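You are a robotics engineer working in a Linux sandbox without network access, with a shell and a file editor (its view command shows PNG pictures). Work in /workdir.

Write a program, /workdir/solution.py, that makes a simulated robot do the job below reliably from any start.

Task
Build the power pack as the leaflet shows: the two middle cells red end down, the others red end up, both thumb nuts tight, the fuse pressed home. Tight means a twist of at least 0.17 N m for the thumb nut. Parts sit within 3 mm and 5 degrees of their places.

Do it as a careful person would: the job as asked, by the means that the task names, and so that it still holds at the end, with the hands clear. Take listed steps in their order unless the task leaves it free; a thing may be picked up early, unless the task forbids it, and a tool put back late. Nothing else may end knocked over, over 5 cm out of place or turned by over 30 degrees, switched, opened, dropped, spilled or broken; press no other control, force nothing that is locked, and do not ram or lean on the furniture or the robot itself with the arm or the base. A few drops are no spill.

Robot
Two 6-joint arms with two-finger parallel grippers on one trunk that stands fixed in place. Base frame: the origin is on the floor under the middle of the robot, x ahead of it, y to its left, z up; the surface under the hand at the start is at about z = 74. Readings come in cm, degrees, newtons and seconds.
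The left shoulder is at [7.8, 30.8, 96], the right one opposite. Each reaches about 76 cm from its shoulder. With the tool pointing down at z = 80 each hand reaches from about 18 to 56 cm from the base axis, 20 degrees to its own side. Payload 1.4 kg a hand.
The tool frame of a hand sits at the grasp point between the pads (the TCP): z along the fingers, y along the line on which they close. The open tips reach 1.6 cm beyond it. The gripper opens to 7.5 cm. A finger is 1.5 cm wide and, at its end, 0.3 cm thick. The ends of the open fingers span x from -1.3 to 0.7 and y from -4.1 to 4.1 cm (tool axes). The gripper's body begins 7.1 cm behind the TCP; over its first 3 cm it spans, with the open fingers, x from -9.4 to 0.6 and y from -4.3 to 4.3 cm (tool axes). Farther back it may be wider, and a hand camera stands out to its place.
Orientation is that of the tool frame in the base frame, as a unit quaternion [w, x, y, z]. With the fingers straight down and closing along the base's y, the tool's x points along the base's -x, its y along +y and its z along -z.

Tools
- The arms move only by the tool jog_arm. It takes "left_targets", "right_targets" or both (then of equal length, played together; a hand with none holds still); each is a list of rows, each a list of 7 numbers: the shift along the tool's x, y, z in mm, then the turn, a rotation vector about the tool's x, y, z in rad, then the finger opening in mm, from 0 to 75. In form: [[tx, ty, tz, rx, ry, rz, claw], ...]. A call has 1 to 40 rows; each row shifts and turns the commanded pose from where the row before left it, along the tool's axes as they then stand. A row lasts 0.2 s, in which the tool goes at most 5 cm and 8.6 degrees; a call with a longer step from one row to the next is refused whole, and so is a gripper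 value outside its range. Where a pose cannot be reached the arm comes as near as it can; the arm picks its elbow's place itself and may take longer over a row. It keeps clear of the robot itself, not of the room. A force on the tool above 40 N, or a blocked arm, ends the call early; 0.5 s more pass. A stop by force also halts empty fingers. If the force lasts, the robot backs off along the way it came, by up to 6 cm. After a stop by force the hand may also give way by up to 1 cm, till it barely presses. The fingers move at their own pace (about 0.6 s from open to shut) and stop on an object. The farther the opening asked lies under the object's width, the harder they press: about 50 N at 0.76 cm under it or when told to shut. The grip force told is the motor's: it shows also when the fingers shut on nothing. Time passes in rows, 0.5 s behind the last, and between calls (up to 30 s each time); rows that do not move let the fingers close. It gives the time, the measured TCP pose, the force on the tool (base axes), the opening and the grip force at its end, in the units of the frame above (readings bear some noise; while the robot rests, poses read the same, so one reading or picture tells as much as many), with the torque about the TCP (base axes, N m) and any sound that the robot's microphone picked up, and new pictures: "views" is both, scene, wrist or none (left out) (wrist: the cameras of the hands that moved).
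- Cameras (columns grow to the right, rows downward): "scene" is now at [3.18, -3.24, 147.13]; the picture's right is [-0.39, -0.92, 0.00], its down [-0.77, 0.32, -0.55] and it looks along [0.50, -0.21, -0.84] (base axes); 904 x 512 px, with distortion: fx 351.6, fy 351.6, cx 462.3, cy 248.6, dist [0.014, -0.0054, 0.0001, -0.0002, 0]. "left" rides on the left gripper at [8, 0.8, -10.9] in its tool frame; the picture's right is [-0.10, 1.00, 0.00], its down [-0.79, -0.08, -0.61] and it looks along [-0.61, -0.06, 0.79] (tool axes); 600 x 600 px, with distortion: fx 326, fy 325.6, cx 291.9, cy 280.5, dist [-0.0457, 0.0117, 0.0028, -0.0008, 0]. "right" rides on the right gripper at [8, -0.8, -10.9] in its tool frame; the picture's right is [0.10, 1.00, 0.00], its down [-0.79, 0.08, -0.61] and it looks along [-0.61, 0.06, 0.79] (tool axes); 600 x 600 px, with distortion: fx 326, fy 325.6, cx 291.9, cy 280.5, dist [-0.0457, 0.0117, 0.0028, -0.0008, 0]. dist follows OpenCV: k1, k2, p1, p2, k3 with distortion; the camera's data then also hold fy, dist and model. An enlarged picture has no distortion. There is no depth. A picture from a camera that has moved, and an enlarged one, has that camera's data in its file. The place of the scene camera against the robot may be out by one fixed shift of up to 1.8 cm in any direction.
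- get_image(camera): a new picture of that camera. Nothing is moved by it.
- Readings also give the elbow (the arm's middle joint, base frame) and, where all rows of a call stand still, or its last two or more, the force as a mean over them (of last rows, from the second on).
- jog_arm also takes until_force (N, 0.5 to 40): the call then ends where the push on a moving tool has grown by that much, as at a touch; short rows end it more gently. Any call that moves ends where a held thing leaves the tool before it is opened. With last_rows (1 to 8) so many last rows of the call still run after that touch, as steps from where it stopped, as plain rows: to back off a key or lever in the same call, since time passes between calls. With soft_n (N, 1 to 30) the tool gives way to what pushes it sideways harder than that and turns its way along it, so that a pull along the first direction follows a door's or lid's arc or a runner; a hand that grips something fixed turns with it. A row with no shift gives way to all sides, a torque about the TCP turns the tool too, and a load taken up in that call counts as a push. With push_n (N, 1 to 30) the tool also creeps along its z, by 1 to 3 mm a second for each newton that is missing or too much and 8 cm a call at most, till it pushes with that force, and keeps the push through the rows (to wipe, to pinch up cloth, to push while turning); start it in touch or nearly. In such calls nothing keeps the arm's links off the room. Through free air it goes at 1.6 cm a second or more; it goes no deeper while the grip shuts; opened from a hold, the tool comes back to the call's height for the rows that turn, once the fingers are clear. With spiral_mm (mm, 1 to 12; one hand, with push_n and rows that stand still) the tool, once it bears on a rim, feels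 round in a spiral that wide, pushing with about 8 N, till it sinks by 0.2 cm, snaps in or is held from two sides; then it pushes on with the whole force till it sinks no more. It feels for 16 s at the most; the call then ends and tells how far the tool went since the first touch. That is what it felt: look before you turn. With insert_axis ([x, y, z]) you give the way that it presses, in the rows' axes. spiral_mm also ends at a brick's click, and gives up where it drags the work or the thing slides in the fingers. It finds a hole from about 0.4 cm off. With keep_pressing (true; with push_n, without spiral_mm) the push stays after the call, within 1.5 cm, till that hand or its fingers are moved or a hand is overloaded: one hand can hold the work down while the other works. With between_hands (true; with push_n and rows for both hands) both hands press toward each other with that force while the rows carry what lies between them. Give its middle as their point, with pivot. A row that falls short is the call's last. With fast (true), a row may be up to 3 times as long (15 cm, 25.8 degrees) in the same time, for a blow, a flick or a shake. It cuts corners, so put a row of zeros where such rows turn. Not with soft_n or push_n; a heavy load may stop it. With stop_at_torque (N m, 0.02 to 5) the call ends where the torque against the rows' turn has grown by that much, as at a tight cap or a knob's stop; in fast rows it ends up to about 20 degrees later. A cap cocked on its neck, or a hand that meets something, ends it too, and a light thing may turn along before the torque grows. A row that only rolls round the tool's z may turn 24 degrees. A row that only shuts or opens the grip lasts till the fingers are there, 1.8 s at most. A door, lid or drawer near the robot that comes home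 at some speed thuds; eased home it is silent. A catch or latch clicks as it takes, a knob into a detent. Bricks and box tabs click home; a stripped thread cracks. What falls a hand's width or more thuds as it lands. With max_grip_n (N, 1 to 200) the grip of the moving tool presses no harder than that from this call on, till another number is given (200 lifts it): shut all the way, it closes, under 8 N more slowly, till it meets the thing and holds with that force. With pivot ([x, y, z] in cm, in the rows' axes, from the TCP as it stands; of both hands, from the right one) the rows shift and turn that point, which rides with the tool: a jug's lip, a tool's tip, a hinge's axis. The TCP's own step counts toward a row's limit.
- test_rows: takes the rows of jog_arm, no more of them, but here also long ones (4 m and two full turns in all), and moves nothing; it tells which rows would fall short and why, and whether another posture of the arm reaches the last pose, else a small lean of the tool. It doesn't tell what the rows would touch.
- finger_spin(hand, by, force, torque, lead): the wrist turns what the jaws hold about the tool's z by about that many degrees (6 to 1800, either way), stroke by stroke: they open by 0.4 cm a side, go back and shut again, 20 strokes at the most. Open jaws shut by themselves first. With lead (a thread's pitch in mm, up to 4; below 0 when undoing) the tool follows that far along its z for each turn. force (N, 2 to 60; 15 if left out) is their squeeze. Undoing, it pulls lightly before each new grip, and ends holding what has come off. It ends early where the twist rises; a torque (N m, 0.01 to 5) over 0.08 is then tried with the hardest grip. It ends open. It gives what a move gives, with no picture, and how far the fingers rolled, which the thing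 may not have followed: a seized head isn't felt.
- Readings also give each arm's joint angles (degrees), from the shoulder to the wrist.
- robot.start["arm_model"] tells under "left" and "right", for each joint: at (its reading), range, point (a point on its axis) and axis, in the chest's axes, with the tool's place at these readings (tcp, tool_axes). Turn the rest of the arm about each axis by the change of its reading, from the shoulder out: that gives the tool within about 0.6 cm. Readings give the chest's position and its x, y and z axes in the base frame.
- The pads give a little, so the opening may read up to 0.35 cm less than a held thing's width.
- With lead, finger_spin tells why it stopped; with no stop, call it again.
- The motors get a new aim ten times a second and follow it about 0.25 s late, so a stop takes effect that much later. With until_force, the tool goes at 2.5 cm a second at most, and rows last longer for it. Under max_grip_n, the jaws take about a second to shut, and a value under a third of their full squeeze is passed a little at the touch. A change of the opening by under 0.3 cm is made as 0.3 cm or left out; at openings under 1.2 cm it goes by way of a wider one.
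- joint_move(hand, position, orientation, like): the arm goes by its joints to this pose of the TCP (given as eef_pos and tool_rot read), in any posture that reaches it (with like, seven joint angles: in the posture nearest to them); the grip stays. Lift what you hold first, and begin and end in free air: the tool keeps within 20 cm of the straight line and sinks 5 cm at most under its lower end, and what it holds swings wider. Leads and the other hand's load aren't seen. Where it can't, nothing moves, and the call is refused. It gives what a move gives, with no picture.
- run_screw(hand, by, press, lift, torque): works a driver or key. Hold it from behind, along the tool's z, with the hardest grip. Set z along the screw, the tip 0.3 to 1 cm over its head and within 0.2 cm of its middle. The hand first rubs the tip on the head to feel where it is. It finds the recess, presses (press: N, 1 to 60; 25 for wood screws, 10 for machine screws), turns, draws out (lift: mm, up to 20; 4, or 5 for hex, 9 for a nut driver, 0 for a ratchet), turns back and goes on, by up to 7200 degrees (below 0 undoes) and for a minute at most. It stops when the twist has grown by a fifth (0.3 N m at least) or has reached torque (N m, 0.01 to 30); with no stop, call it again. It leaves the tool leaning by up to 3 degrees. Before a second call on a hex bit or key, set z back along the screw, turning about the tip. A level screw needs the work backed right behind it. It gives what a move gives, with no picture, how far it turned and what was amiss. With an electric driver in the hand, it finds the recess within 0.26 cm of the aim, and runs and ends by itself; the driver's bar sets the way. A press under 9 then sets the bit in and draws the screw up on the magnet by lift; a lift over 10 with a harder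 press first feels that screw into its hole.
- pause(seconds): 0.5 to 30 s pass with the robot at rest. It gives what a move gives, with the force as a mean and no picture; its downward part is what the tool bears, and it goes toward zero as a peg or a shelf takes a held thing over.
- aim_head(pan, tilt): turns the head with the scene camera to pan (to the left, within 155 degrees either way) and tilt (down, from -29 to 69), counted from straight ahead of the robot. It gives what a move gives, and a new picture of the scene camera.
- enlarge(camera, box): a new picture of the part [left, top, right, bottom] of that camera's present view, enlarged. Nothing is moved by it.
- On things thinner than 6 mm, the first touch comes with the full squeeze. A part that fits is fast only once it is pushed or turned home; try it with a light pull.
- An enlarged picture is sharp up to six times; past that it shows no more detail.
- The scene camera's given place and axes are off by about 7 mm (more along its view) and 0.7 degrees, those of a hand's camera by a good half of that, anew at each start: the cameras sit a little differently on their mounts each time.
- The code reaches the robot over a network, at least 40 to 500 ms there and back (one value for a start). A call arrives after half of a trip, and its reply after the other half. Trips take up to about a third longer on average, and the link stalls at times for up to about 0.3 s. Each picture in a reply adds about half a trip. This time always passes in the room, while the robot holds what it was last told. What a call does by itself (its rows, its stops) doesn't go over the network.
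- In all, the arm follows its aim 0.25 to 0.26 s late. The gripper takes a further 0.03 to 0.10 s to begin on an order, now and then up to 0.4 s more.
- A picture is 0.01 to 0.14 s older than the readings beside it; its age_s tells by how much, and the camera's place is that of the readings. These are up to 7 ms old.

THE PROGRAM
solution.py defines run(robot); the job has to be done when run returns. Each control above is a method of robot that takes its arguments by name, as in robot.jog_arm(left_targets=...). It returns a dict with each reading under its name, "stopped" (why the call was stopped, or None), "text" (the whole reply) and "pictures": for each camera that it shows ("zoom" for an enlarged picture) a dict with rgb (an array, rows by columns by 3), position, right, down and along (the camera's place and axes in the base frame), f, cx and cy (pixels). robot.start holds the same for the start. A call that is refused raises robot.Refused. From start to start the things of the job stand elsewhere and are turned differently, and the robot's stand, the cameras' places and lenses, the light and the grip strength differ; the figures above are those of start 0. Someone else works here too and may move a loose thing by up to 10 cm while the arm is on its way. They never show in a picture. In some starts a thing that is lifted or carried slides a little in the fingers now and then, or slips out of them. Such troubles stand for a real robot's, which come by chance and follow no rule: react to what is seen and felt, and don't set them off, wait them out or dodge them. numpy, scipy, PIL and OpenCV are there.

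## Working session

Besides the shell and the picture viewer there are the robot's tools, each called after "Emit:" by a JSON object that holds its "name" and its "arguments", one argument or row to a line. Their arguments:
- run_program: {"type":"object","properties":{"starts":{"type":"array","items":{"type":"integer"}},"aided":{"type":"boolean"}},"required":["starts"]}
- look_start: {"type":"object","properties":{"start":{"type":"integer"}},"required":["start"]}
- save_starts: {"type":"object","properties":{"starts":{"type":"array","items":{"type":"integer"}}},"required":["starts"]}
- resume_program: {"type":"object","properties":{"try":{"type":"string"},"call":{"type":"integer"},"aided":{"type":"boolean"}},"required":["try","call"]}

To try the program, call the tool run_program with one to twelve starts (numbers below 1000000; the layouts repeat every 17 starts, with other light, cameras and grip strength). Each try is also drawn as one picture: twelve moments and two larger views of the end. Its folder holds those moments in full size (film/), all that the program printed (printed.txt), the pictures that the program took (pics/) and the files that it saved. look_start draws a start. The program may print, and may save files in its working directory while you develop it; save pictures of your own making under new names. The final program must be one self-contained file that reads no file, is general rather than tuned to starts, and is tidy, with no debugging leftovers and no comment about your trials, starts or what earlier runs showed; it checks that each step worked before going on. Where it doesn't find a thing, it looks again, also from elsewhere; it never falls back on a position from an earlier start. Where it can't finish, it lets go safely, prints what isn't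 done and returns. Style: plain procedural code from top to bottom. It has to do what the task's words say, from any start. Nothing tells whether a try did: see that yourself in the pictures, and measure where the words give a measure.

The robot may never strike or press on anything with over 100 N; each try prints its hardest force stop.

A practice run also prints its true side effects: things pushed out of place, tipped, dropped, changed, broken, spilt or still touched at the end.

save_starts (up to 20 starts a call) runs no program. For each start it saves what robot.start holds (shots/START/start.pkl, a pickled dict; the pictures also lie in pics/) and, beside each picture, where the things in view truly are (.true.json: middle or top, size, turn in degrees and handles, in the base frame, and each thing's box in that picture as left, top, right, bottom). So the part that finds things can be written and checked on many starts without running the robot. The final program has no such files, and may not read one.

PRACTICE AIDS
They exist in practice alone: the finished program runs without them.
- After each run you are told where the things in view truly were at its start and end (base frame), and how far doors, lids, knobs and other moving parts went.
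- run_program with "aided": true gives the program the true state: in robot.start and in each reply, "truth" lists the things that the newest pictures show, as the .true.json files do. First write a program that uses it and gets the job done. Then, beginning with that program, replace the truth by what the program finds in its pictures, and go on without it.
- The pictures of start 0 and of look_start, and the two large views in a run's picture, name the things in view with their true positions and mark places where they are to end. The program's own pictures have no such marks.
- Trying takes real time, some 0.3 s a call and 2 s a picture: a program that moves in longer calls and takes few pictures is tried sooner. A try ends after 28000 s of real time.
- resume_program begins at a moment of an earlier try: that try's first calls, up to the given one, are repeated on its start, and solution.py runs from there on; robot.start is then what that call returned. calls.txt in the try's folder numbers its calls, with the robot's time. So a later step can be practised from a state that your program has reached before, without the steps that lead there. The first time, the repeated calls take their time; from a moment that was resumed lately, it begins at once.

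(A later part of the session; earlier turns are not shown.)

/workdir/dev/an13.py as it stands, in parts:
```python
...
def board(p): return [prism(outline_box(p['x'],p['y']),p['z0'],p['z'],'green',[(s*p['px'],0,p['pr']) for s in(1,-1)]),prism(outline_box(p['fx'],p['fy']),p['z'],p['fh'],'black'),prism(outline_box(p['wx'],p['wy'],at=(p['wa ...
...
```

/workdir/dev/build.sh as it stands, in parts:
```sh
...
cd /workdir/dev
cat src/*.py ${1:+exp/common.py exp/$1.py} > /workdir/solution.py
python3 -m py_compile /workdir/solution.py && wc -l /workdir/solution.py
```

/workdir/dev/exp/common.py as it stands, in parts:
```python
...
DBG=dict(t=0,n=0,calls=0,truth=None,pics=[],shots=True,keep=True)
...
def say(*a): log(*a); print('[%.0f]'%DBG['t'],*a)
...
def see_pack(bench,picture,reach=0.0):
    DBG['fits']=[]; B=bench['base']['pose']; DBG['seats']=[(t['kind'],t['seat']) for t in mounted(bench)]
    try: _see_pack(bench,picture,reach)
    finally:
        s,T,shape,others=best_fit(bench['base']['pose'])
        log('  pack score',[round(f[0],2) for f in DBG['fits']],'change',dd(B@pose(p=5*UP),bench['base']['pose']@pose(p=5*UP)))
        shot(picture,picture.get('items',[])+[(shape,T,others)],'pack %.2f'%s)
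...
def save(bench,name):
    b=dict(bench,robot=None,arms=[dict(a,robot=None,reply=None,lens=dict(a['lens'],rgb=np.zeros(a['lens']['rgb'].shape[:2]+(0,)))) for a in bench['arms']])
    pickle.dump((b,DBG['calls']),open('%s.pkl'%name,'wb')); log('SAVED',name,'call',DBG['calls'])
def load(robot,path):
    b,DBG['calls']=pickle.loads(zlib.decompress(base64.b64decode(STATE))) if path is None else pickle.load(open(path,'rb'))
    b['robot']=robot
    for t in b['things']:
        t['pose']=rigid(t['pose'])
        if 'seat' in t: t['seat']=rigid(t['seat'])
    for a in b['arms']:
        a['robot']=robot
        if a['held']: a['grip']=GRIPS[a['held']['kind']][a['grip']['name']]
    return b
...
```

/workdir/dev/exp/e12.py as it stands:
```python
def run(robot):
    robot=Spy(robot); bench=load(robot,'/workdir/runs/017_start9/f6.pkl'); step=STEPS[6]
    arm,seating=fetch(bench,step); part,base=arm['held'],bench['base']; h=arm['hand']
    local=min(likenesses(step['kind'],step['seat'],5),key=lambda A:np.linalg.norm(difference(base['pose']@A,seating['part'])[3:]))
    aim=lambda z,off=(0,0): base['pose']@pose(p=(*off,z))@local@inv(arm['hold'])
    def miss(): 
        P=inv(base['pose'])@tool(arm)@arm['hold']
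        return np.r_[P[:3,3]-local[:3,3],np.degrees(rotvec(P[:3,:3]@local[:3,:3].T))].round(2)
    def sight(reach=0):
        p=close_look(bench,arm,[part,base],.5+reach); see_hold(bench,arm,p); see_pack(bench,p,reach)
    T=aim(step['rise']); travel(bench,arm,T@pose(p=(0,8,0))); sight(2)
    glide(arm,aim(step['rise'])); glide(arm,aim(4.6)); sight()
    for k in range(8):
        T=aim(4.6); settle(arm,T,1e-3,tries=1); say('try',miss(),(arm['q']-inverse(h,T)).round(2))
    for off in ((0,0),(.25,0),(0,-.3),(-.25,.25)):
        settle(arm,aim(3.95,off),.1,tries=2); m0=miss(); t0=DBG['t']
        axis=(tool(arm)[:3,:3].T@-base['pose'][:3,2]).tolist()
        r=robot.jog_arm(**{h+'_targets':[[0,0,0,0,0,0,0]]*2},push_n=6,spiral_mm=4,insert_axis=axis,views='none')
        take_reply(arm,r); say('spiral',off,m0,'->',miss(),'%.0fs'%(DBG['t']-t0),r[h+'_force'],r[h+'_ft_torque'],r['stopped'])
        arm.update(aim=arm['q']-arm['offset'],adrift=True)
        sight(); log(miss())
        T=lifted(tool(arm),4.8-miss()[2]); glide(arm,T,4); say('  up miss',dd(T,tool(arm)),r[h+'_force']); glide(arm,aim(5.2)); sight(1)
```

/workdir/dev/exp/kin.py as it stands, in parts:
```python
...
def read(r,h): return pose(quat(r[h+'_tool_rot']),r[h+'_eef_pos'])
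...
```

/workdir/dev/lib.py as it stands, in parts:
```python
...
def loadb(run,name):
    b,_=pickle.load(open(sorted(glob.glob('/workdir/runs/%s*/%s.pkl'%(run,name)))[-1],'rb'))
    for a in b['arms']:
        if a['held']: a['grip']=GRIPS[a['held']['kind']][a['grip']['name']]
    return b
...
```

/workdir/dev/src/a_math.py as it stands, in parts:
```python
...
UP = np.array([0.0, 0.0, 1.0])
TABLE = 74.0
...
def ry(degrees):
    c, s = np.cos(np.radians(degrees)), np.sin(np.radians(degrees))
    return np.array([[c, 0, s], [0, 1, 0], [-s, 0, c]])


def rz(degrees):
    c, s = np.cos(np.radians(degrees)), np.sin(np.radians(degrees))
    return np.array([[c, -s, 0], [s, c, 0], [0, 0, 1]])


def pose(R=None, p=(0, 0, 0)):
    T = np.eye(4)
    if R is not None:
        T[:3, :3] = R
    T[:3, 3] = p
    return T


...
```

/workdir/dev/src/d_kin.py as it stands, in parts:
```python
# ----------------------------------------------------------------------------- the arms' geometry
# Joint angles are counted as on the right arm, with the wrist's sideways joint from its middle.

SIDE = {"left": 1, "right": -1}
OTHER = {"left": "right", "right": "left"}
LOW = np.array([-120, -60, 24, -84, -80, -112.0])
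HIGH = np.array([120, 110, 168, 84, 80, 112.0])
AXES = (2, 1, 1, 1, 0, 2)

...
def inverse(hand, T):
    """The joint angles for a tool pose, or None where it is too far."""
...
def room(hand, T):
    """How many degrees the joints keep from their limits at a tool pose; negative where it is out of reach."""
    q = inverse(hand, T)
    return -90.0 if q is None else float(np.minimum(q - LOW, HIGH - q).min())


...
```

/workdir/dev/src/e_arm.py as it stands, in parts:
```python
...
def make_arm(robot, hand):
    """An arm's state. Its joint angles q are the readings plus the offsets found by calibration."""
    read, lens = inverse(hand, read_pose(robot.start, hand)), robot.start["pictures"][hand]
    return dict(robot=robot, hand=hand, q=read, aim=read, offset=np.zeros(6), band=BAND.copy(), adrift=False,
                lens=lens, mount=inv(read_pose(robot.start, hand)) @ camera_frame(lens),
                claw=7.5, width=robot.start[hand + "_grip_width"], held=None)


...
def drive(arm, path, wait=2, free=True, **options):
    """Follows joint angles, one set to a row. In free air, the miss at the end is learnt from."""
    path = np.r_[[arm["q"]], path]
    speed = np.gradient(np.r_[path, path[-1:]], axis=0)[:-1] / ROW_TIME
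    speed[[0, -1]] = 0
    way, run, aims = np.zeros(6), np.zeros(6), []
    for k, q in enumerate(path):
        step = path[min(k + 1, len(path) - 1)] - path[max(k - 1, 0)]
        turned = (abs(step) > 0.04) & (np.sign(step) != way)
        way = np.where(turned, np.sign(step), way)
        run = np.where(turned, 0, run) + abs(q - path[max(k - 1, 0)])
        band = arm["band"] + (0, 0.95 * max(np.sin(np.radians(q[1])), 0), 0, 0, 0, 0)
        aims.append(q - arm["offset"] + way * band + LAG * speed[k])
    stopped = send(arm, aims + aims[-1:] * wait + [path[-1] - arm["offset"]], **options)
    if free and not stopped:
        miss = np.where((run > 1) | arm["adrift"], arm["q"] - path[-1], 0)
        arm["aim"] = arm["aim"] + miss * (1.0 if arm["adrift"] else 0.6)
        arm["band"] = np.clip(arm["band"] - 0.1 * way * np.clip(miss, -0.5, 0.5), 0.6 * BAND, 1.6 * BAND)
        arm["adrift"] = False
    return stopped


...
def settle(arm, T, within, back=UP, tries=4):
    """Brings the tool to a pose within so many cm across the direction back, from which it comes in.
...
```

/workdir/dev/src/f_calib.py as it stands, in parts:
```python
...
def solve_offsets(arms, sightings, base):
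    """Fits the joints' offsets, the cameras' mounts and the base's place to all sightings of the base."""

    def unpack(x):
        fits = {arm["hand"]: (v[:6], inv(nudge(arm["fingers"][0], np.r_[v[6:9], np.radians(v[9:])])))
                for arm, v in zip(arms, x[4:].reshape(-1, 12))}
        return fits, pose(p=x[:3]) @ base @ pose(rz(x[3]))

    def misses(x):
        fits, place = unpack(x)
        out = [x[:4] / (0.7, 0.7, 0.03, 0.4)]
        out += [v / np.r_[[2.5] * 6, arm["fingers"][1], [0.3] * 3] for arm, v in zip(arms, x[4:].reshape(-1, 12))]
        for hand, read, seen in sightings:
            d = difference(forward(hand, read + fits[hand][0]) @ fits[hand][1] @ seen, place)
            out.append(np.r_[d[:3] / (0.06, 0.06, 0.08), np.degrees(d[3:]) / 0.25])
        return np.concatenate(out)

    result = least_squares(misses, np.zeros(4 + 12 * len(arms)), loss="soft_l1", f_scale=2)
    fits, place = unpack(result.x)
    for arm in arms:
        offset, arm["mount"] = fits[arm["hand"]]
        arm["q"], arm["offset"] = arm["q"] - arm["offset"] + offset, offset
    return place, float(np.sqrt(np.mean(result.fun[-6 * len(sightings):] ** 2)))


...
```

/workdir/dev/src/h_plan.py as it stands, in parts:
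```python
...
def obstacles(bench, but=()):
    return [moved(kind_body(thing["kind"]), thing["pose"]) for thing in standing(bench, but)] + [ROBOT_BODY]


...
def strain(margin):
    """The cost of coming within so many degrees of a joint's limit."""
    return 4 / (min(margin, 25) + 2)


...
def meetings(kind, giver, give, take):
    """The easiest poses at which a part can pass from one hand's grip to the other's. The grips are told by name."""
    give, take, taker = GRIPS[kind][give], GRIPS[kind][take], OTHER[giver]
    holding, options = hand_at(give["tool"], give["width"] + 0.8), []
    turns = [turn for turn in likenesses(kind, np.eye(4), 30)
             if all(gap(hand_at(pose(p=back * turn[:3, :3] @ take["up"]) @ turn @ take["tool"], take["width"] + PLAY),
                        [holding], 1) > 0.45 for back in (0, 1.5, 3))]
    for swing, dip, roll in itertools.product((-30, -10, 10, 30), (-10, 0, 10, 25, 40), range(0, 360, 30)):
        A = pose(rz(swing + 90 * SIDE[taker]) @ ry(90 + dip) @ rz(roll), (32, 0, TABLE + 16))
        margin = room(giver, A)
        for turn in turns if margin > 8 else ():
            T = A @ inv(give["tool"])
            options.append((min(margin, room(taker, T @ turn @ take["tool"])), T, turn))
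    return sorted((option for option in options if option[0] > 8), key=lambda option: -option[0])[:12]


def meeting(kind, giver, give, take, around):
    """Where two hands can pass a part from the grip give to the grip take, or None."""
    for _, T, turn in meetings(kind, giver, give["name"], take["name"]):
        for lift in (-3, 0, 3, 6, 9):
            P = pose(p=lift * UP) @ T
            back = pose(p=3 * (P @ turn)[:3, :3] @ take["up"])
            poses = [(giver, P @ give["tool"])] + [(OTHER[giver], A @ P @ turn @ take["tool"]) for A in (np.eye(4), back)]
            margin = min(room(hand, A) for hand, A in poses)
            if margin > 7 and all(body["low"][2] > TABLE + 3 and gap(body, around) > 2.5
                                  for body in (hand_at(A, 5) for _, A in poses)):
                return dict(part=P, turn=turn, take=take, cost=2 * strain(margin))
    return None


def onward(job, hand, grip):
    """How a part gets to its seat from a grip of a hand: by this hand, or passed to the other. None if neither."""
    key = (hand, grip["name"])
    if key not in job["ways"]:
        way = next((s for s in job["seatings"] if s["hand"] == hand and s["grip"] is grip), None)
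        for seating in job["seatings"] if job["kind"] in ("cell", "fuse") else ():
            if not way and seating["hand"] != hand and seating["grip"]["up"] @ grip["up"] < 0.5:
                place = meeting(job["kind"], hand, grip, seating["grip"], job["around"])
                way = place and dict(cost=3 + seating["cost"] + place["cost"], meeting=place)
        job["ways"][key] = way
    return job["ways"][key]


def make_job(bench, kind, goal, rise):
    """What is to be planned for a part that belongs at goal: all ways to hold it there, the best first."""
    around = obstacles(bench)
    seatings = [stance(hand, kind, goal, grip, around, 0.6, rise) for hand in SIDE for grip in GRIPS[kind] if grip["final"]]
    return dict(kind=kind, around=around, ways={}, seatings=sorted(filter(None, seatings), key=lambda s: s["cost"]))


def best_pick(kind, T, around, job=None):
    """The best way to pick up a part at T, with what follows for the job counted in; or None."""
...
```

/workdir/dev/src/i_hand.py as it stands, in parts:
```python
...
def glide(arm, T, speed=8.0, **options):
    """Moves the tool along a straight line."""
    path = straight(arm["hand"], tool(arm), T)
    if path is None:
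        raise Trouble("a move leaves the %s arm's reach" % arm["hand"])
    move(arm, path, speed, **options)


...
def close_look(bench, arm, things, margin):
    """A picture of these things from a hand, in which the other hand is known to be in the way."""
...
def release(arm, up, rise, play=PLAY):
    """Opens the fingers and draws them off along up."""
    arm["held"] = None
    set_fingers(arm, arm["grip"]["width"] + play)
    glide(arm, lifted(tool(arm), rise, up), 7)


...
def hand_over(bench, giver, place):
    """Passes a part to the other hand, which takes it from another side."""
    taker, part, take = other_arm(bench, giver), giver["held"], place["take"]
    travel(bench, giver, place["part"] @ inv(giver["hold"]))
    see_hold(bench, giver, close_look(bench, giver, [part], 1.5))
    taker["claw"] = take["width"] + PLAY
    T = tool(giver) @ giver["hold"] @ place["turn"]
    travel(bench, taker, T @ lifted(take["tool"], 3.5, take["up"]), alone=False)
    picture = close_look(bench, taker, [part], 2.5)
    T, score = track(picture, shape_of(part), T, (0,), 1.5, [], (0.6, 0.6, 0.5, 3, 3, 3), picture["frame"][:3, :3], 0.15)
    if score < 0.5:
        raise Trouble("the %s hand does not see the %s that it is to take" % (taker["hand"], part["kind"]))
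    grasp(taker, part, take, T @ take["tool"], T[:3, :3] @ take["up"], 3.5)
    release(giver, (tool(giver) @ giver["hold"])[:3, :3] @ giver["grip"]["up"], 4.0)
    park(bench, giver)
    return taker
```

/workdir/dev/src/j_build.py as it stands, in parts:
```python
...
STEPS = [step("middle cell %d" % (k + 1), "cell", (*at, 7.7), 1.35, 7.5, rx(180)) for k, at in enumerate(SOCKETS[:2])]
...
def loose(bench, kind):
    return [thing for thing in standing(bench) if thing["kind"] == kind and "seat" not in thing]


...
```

```bash
cd /workdir/dev
python3 - <<'E'
p='src/d_kin.py'; s=open(p).read()
s=s.replace('''LOW = np.array([-120, -60, 24, -84, -80, -112.0])
HIGH = np.array([120, 110, 168, 84, 80, 112.0])
''','''LOW = np.array([-120, -60, 24, -86, -84, -115.0])
HIGH = np.array([120, 112, 171, 86, 84, 115.0])
OFFSET = {hand: np.zeros(6) for hand in SIDE}
''').replace('''# Joint angles are counted as on the right arm, with the wrist's sideways joint from its middle.
''','''# Joint angles are counted as on the right arm, with the wrist's sideways joint from its middle.
# The true angles are the readings plus OFFSET, which is found by calibration.
''').replace("float(np.minimum(q - LOW, HIGH - q).min())","float(np.minimum(q - OFFSET[hand] - LOW, HIGH + OFFSET[hand] - q).min())")
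open(p,'w').write(s)
p='src/e_arm.py'; s=open(p).read()
s=s.replace('offset=np.zeros(6), ','offset=OFFSET[hand], ').replace('(run > 1) |','(run > 0.7) |').replace("An arm's state. Its joint angles q are the readings plus the offsets found by calibration.","An arm's state: its true joint angles q, its aim in the readings' terms, and what it holds.")
open(p,'w').write(s)
p='src/f_calib.py'; s=open(p).read()
s=s.replace('''        arm["q"], arm["offset"] = arm["q"] - arm["offset"] + offset, offset''','''        arm["q"] = arm["q"] - arm["offset"] + offset
        arm["offset"][:] = offset''')
open(p,'w').write(s)
p='exp/common.py'; s=open(p).read()
s=s.replace("        a['robot']=robot\n","        a['robot']=robot; OFFSET[a['hand']]=a['offset']\n")
open(p,'w').write(s)
p='lib.py'; s=open(p).read()
s=s.replace("    for a in b['arms']:\n","    for a in b['arms']:\n        OFFSET[a['hand']]=a['offset']\n")
open(p,'w').write(s)
p='src/h_plan.py'; s=open(p).read()
s=s.replace('''    for swing, dip, roll in itertools.product((-30, -10, 10, 30), (-10, 0, 10, 25, 40), range(0, 360, 30)):
        A = pose(rz(swing + 90 * SIDE[taker]) @ ry(90 + dip) @ rz(roll), (32, 0, TABLE + 16))''','''    for x, swing, dip, roll in itertools.product((29, 35), (-30, -10, 10, 30), (-10, 5, 20, 40), range(0, 360, 30)):
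        A = pose(rz(swing + 90 * SIDE[taker]) @ ry(90 + dip) @ rz(roll), (x, 0, TABLE + 16))''')
a=s.index('        for seating in job["seatings"] if job'); b=s.index('        job["ways"][key] = way')
s=s[:a]+'''        takers = [s for s in job["seatings"] if s["hand"] != hand and s["grip"]["up"] @ grip["up"] < 0.5]
        for seating in takers if not way and job["kind"] in ("cell", "fuse") else ():
            if not way or 3.3 + seating["cost"] < way["cost"]:
                place = meeting(job["kind"], hand, grip, seating["grip"], job["around"])
                if place and (not way or 3 + seating["cost"] + place["cost"] < way["cost"]):
                    way = dict(cost=3 + seating["cost"] + place["cost"], meeting=place)
'''+s[b:]
s=s.replace("cost=2 * strain(margin)","cost=3 * strain(margin)")
open(p,'w').write(s)
p='src/i_hand.py'; s=open(p).read()
s=s.replace("(0.6, 0.6, 0.5, 3, 3, 3), picture","(0.6, 0.6, 0.3, 0.5, 0.5, 0.5), picture")
open(p,'w').write(s)
p='exp/e12.py'; s=open(p).read()
s=s[:s.index('    for k in range(8):')]+'''    for dip,off in ((0,(0,0)),(0,(.1,0)),(0,(-.1,0)),(0,(0,.1)),(0,(0,-.1)),(0,(.18,0)),(0,(-.18,0)),(0,(0,.18)),(0,(0,-.18))):
        t0=DBG['t']; ok=settle(arm,aim(3.95,off),.06); m0=miss()
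        glide(arm,aim(3.0,off),3,free=False); m1=miss()
        say(off,ok,'%.0fs'%(DBG['t']-t0),m0,'->',m1,arm['reply'][h+'_force'])
        glide(arm,aim(4.6),5); sight()
    ok=settle(arm,aim(3.95),.06)
    for z in (3.0,1.8,.8,-.25):
        glide(arm,aim(z),3,free=False); say(z,miss(),arm['reply'][h+'_force'])
        if miss()[2]>max(z,0)+.45: sight(); return
    sight(); part['seat']=local; release(arm,UP,4.0,1.0); p=close_look(bench,arm,[base],1); see_pack(bench,p,1); save(bench,'s7')
'''
open(p,'w').write(s)
E
cat > an24.py <<'E'
from lib import *
for run in ('017_start14','017_start9'):
    bench=loadb(run,'s0'); meetings.cache_clear()
    for k in (0,12):
        st=STEPS[k]; t0=time.time(); job=make_job(bench,st['kind'],bench['base']['pose']@st['seat'],st['rise'])
        for t in loose(bench,st['kind'])[:2]:
            p=best_pick(t['kind'],t['pose'],obstacles(bench,[t]),job); w=onward(job,p['hand'],p['grip'])['meeting']
            print(p['hand'],p['grip']['lean'],w['take']['lean'],round(p['total'],1),inverse(p['hand'],w['part']@p['grip']['tool']).round(),inverse(OTHER[p['hand']],w['part']@w['turn']@w['take']['tool']).round(),'%.1fs'%(time.time()-t0))
E
python3 an24.py; ./build.sh e12
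```

```text
left -10 20 5.1 [-26.  27. 143. -72.  54. -23.] [ 12.  36. 109.  40. -66.  84.] 7.8s
left 0 -10 5.1 [-25.  19. 138. -48.  74.  48.] [ 15.  19. 146. -64. -70.  20.] 7.9s
right -30 10 8.2 [ 22.  25. 116.   9. -67.  92.] [-40. -11. 144. -17.  -0. -52.] 0.2s
left 0 -10 5.1 [-25.  20. 143. -55.  74.  78.] [ 18.  11. 154. -64. -62.  -9.] 5.1s
left 0 -10 5.1 [-25.  20. 143. -55.  74.  78.] [ 18.  11. 154. -64. -62.  -9.] 5.7s
right 10 10 4.3 [ 30.  10. 110.  38. -46.  59.] [-78.   2. 123.  28. -48.  79.] 0.3s
1684 /workdir/solution.py
```

Emit:
{"name": "resume_program", "arguments": {
  "try": "017_start9",
  "call": 166
}}

```text
start 9: the program ran to its end; ended at 522 s after 63 calls; force stops 0; side effects: bp frame is still touched; picture: runs/019_start9/film.png
truly, at the start (base frame, cm): pack base middle [36.7, -3.4, 78.9], turned -87.0 degrees; cell middle [38.5, 26.1, 77.2], turned 122.0 degrees; cell middle [44.0, 13.4, 77.6], turned -102.0 degrees; cell middle [43.1, 8.9, 77.6], turned -102.0 degrees; cell middle [39.7, 19.0, 77.6], turned -102.0 degrees; cell middle [38.7, 14.5, 77.6], turned -102.0 degrees; cell middle [25.5, -0.1, 77.2], turned 32.0 degrees; spacer frame middle [23.7, 17.6, 74.4], turned -92.0 degrees; wide contact cap middle [47.0, -6.9, 74.6], turned 167.0 degrees; narrow contact cap middle [29.0, -15.8, 74.6], turned 83.0 degrees; protection board middle [35.1, -40.3, 75.4], turned -60.0 degrees; thumb nut middle [20.6, 3.2, 74.7], turned -110.0 degrees; thumb nut middle [30.3, -27.0, 74.7], turned 180.0 degrees; fuse middle [47.7, -25.0, 74.4], turned -97.0 degrees; board rest middle [37.2, -22.2, 75.0], turned -90.0 degrees; cell holder middle [41.4, 14.0, 74.8], turned -102.0 degrees
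truly, at the end (base frame, cm): pack base middle [36.7, -3.4, 78.9], turned -87.0 degrees; cell middle [38.3, -3.4, 78.5], turned -88.0 degrees; cell middle [35.1, -6.2, 78.5], turned -174.0 degrees; cell middle [38.3, -0.6, 78.5], turned 172.0 degrees; cell middle [34.9, -0.8, 78.5], turned 171.0 degrees; cell middle [35.0, -3.6, 78.5], turned 92.0 degrees; spacer frame middle [36.9, -3.4, 84.3], turned -87.0 degrees; wide contact cap middle [47.0, -6.9, 74.6], turned 167.0 degrees; narrow contact cap middle [29.0, -15.8, 74.6], turned 83.0 degrees; thumb nut middle [20.6, 3.2, 74.7], turned -110.0 degrees; thumb nut middle [30.3, -27.0, 74.7], turned 180.0 degrees; fuse middle [47.7, -25.0, 74.4], turned -97.0 degrees; cell holder middle [41.3, 13.9, 74.8], turned -103.0 degrees; board rest middle [37.2, -22.2, 75.0], turned -90.0 degrees; leaflet middle [61.9, -1.5, 87.3], turned -90.0 degrees; blue plug middle [23.1, 41.5, 74.6], turned -90.0 degrees
[403] (0, 0) False 15s [-0.04  0.05  4.1  -0.02  0.14 -0.04] -> [-0.06 -0.04  2.95  0.06  0.06  0.04] [1.7, 1.3, 0.0]
[420] (0.1, 0) False 14s [ 0.04  0.01  3.83 -0.21 -0.18 -0.04] -> [ 0.18 -0.11  3.55 -0.13 -0.28  0.04] [-0.7, 0.0, 3.9]
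[437] (-0.1, 0) False 15s [-0.   -0.09  3.98  0.02  0.05  0.12] -> [-0.14  0.    3.11  0.02  0.05  0.12] [2.1, 0.8, 0.3]
[454] (0, 0.1) False 15s [-0.1   0.36  4.06 -0.06 -0.06 -0.17] -> [-0.    0.19  3.55  0.36 -0.15 -0.04] [0.3, 1.2, 2.5]
[464] (0, -0.1) True 9s [ 0.03 -0.13  3.9  -0.1  -0.26 -0.02] -> [-0.07 -0.02  2.98  0.16  0.15  0.05] [-3.2, -3.6, -1.3]
[476] (0.18, 0) True 9s [ 0.23 -0.03  3.98  0.02 -0.1   0.19] -> [ 0.08  0.18  3.56  0.43  0.29 -0.01] [-1.1, -0.8, 2.3]
[492] (-0.18, 0) False 15s [-0.28 -0.02  3.94  0.01  0.17  0.02] -> [-0.17 -0.04  3.56  0.23 -0.09 -0.08] [-1.0, -1.4, 2.8]
[500] (0, 0.18) True 6s [ 0.04  0.24  4.02  0.34 -0.11 -0.33] -> [-0.03  0.26  3.61  0.29 -0.03 -0.  ] [1.1, 0.4, 2.1]
[514] (0, -0.18) True 12s [-0.   -0.23  3.82  0.08  0.08 -0.04] -> [ 0.06 -0.25  3.55 -0.01 -0.   -0.03] [1.3, 1.4, 2.6]
[522] 3.0 [-0.13  0.19  3.59  0.34  0.15  0.02] [1.4, 1.3, 3.7]
```

```bash
cd /workdir/dev; ls; wc -l src/*.py exp/*.py
```

```text
a.png
an1.pkl
an1.py
an10.py
an10b.py
an11.py
an12.pkl
an12.py
an13.py
an14.py
an15.py
an16.py
an17.py
an18.py
an19.py
an2.pkl
an2.py
an20.py
an21.py
an22.py
an23.py
an24.py
an3.py
an4.py
an5.py
an6.py
an7.py
an8.py
an9.py
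b.png
benches.pkl
build.sh
c.png
dims.py
exp
layouts.py
lib.py
meas.py
mk_benches.py
mont.py
show.py
src
    61 src/a_math.py
   269 src/b_vision.py
    84 src/c_models.py
    70 src/d_kin.py
   179 src/e_arm.py
   141 src/f_calib.py
   238 src/g_scene.py
   262 src/h_plan.py
   194 src/i_hand.py
    62 src/j_build.py
   102 exp/common.py
    20 exp/e1.py
    40 exp/e10.py
    44 exp/e11.py
    22 exp/e12.py
    31 exp/e2.py
    42 exp/e3.py
    36 exp/e4.py
    29 exp/e5.py
    35 exp/e6.py
    24 exp/e7.py
     5 exp/e8.py
    29 exp/e9.py
    60 exp/kin.py
  2079 total
```

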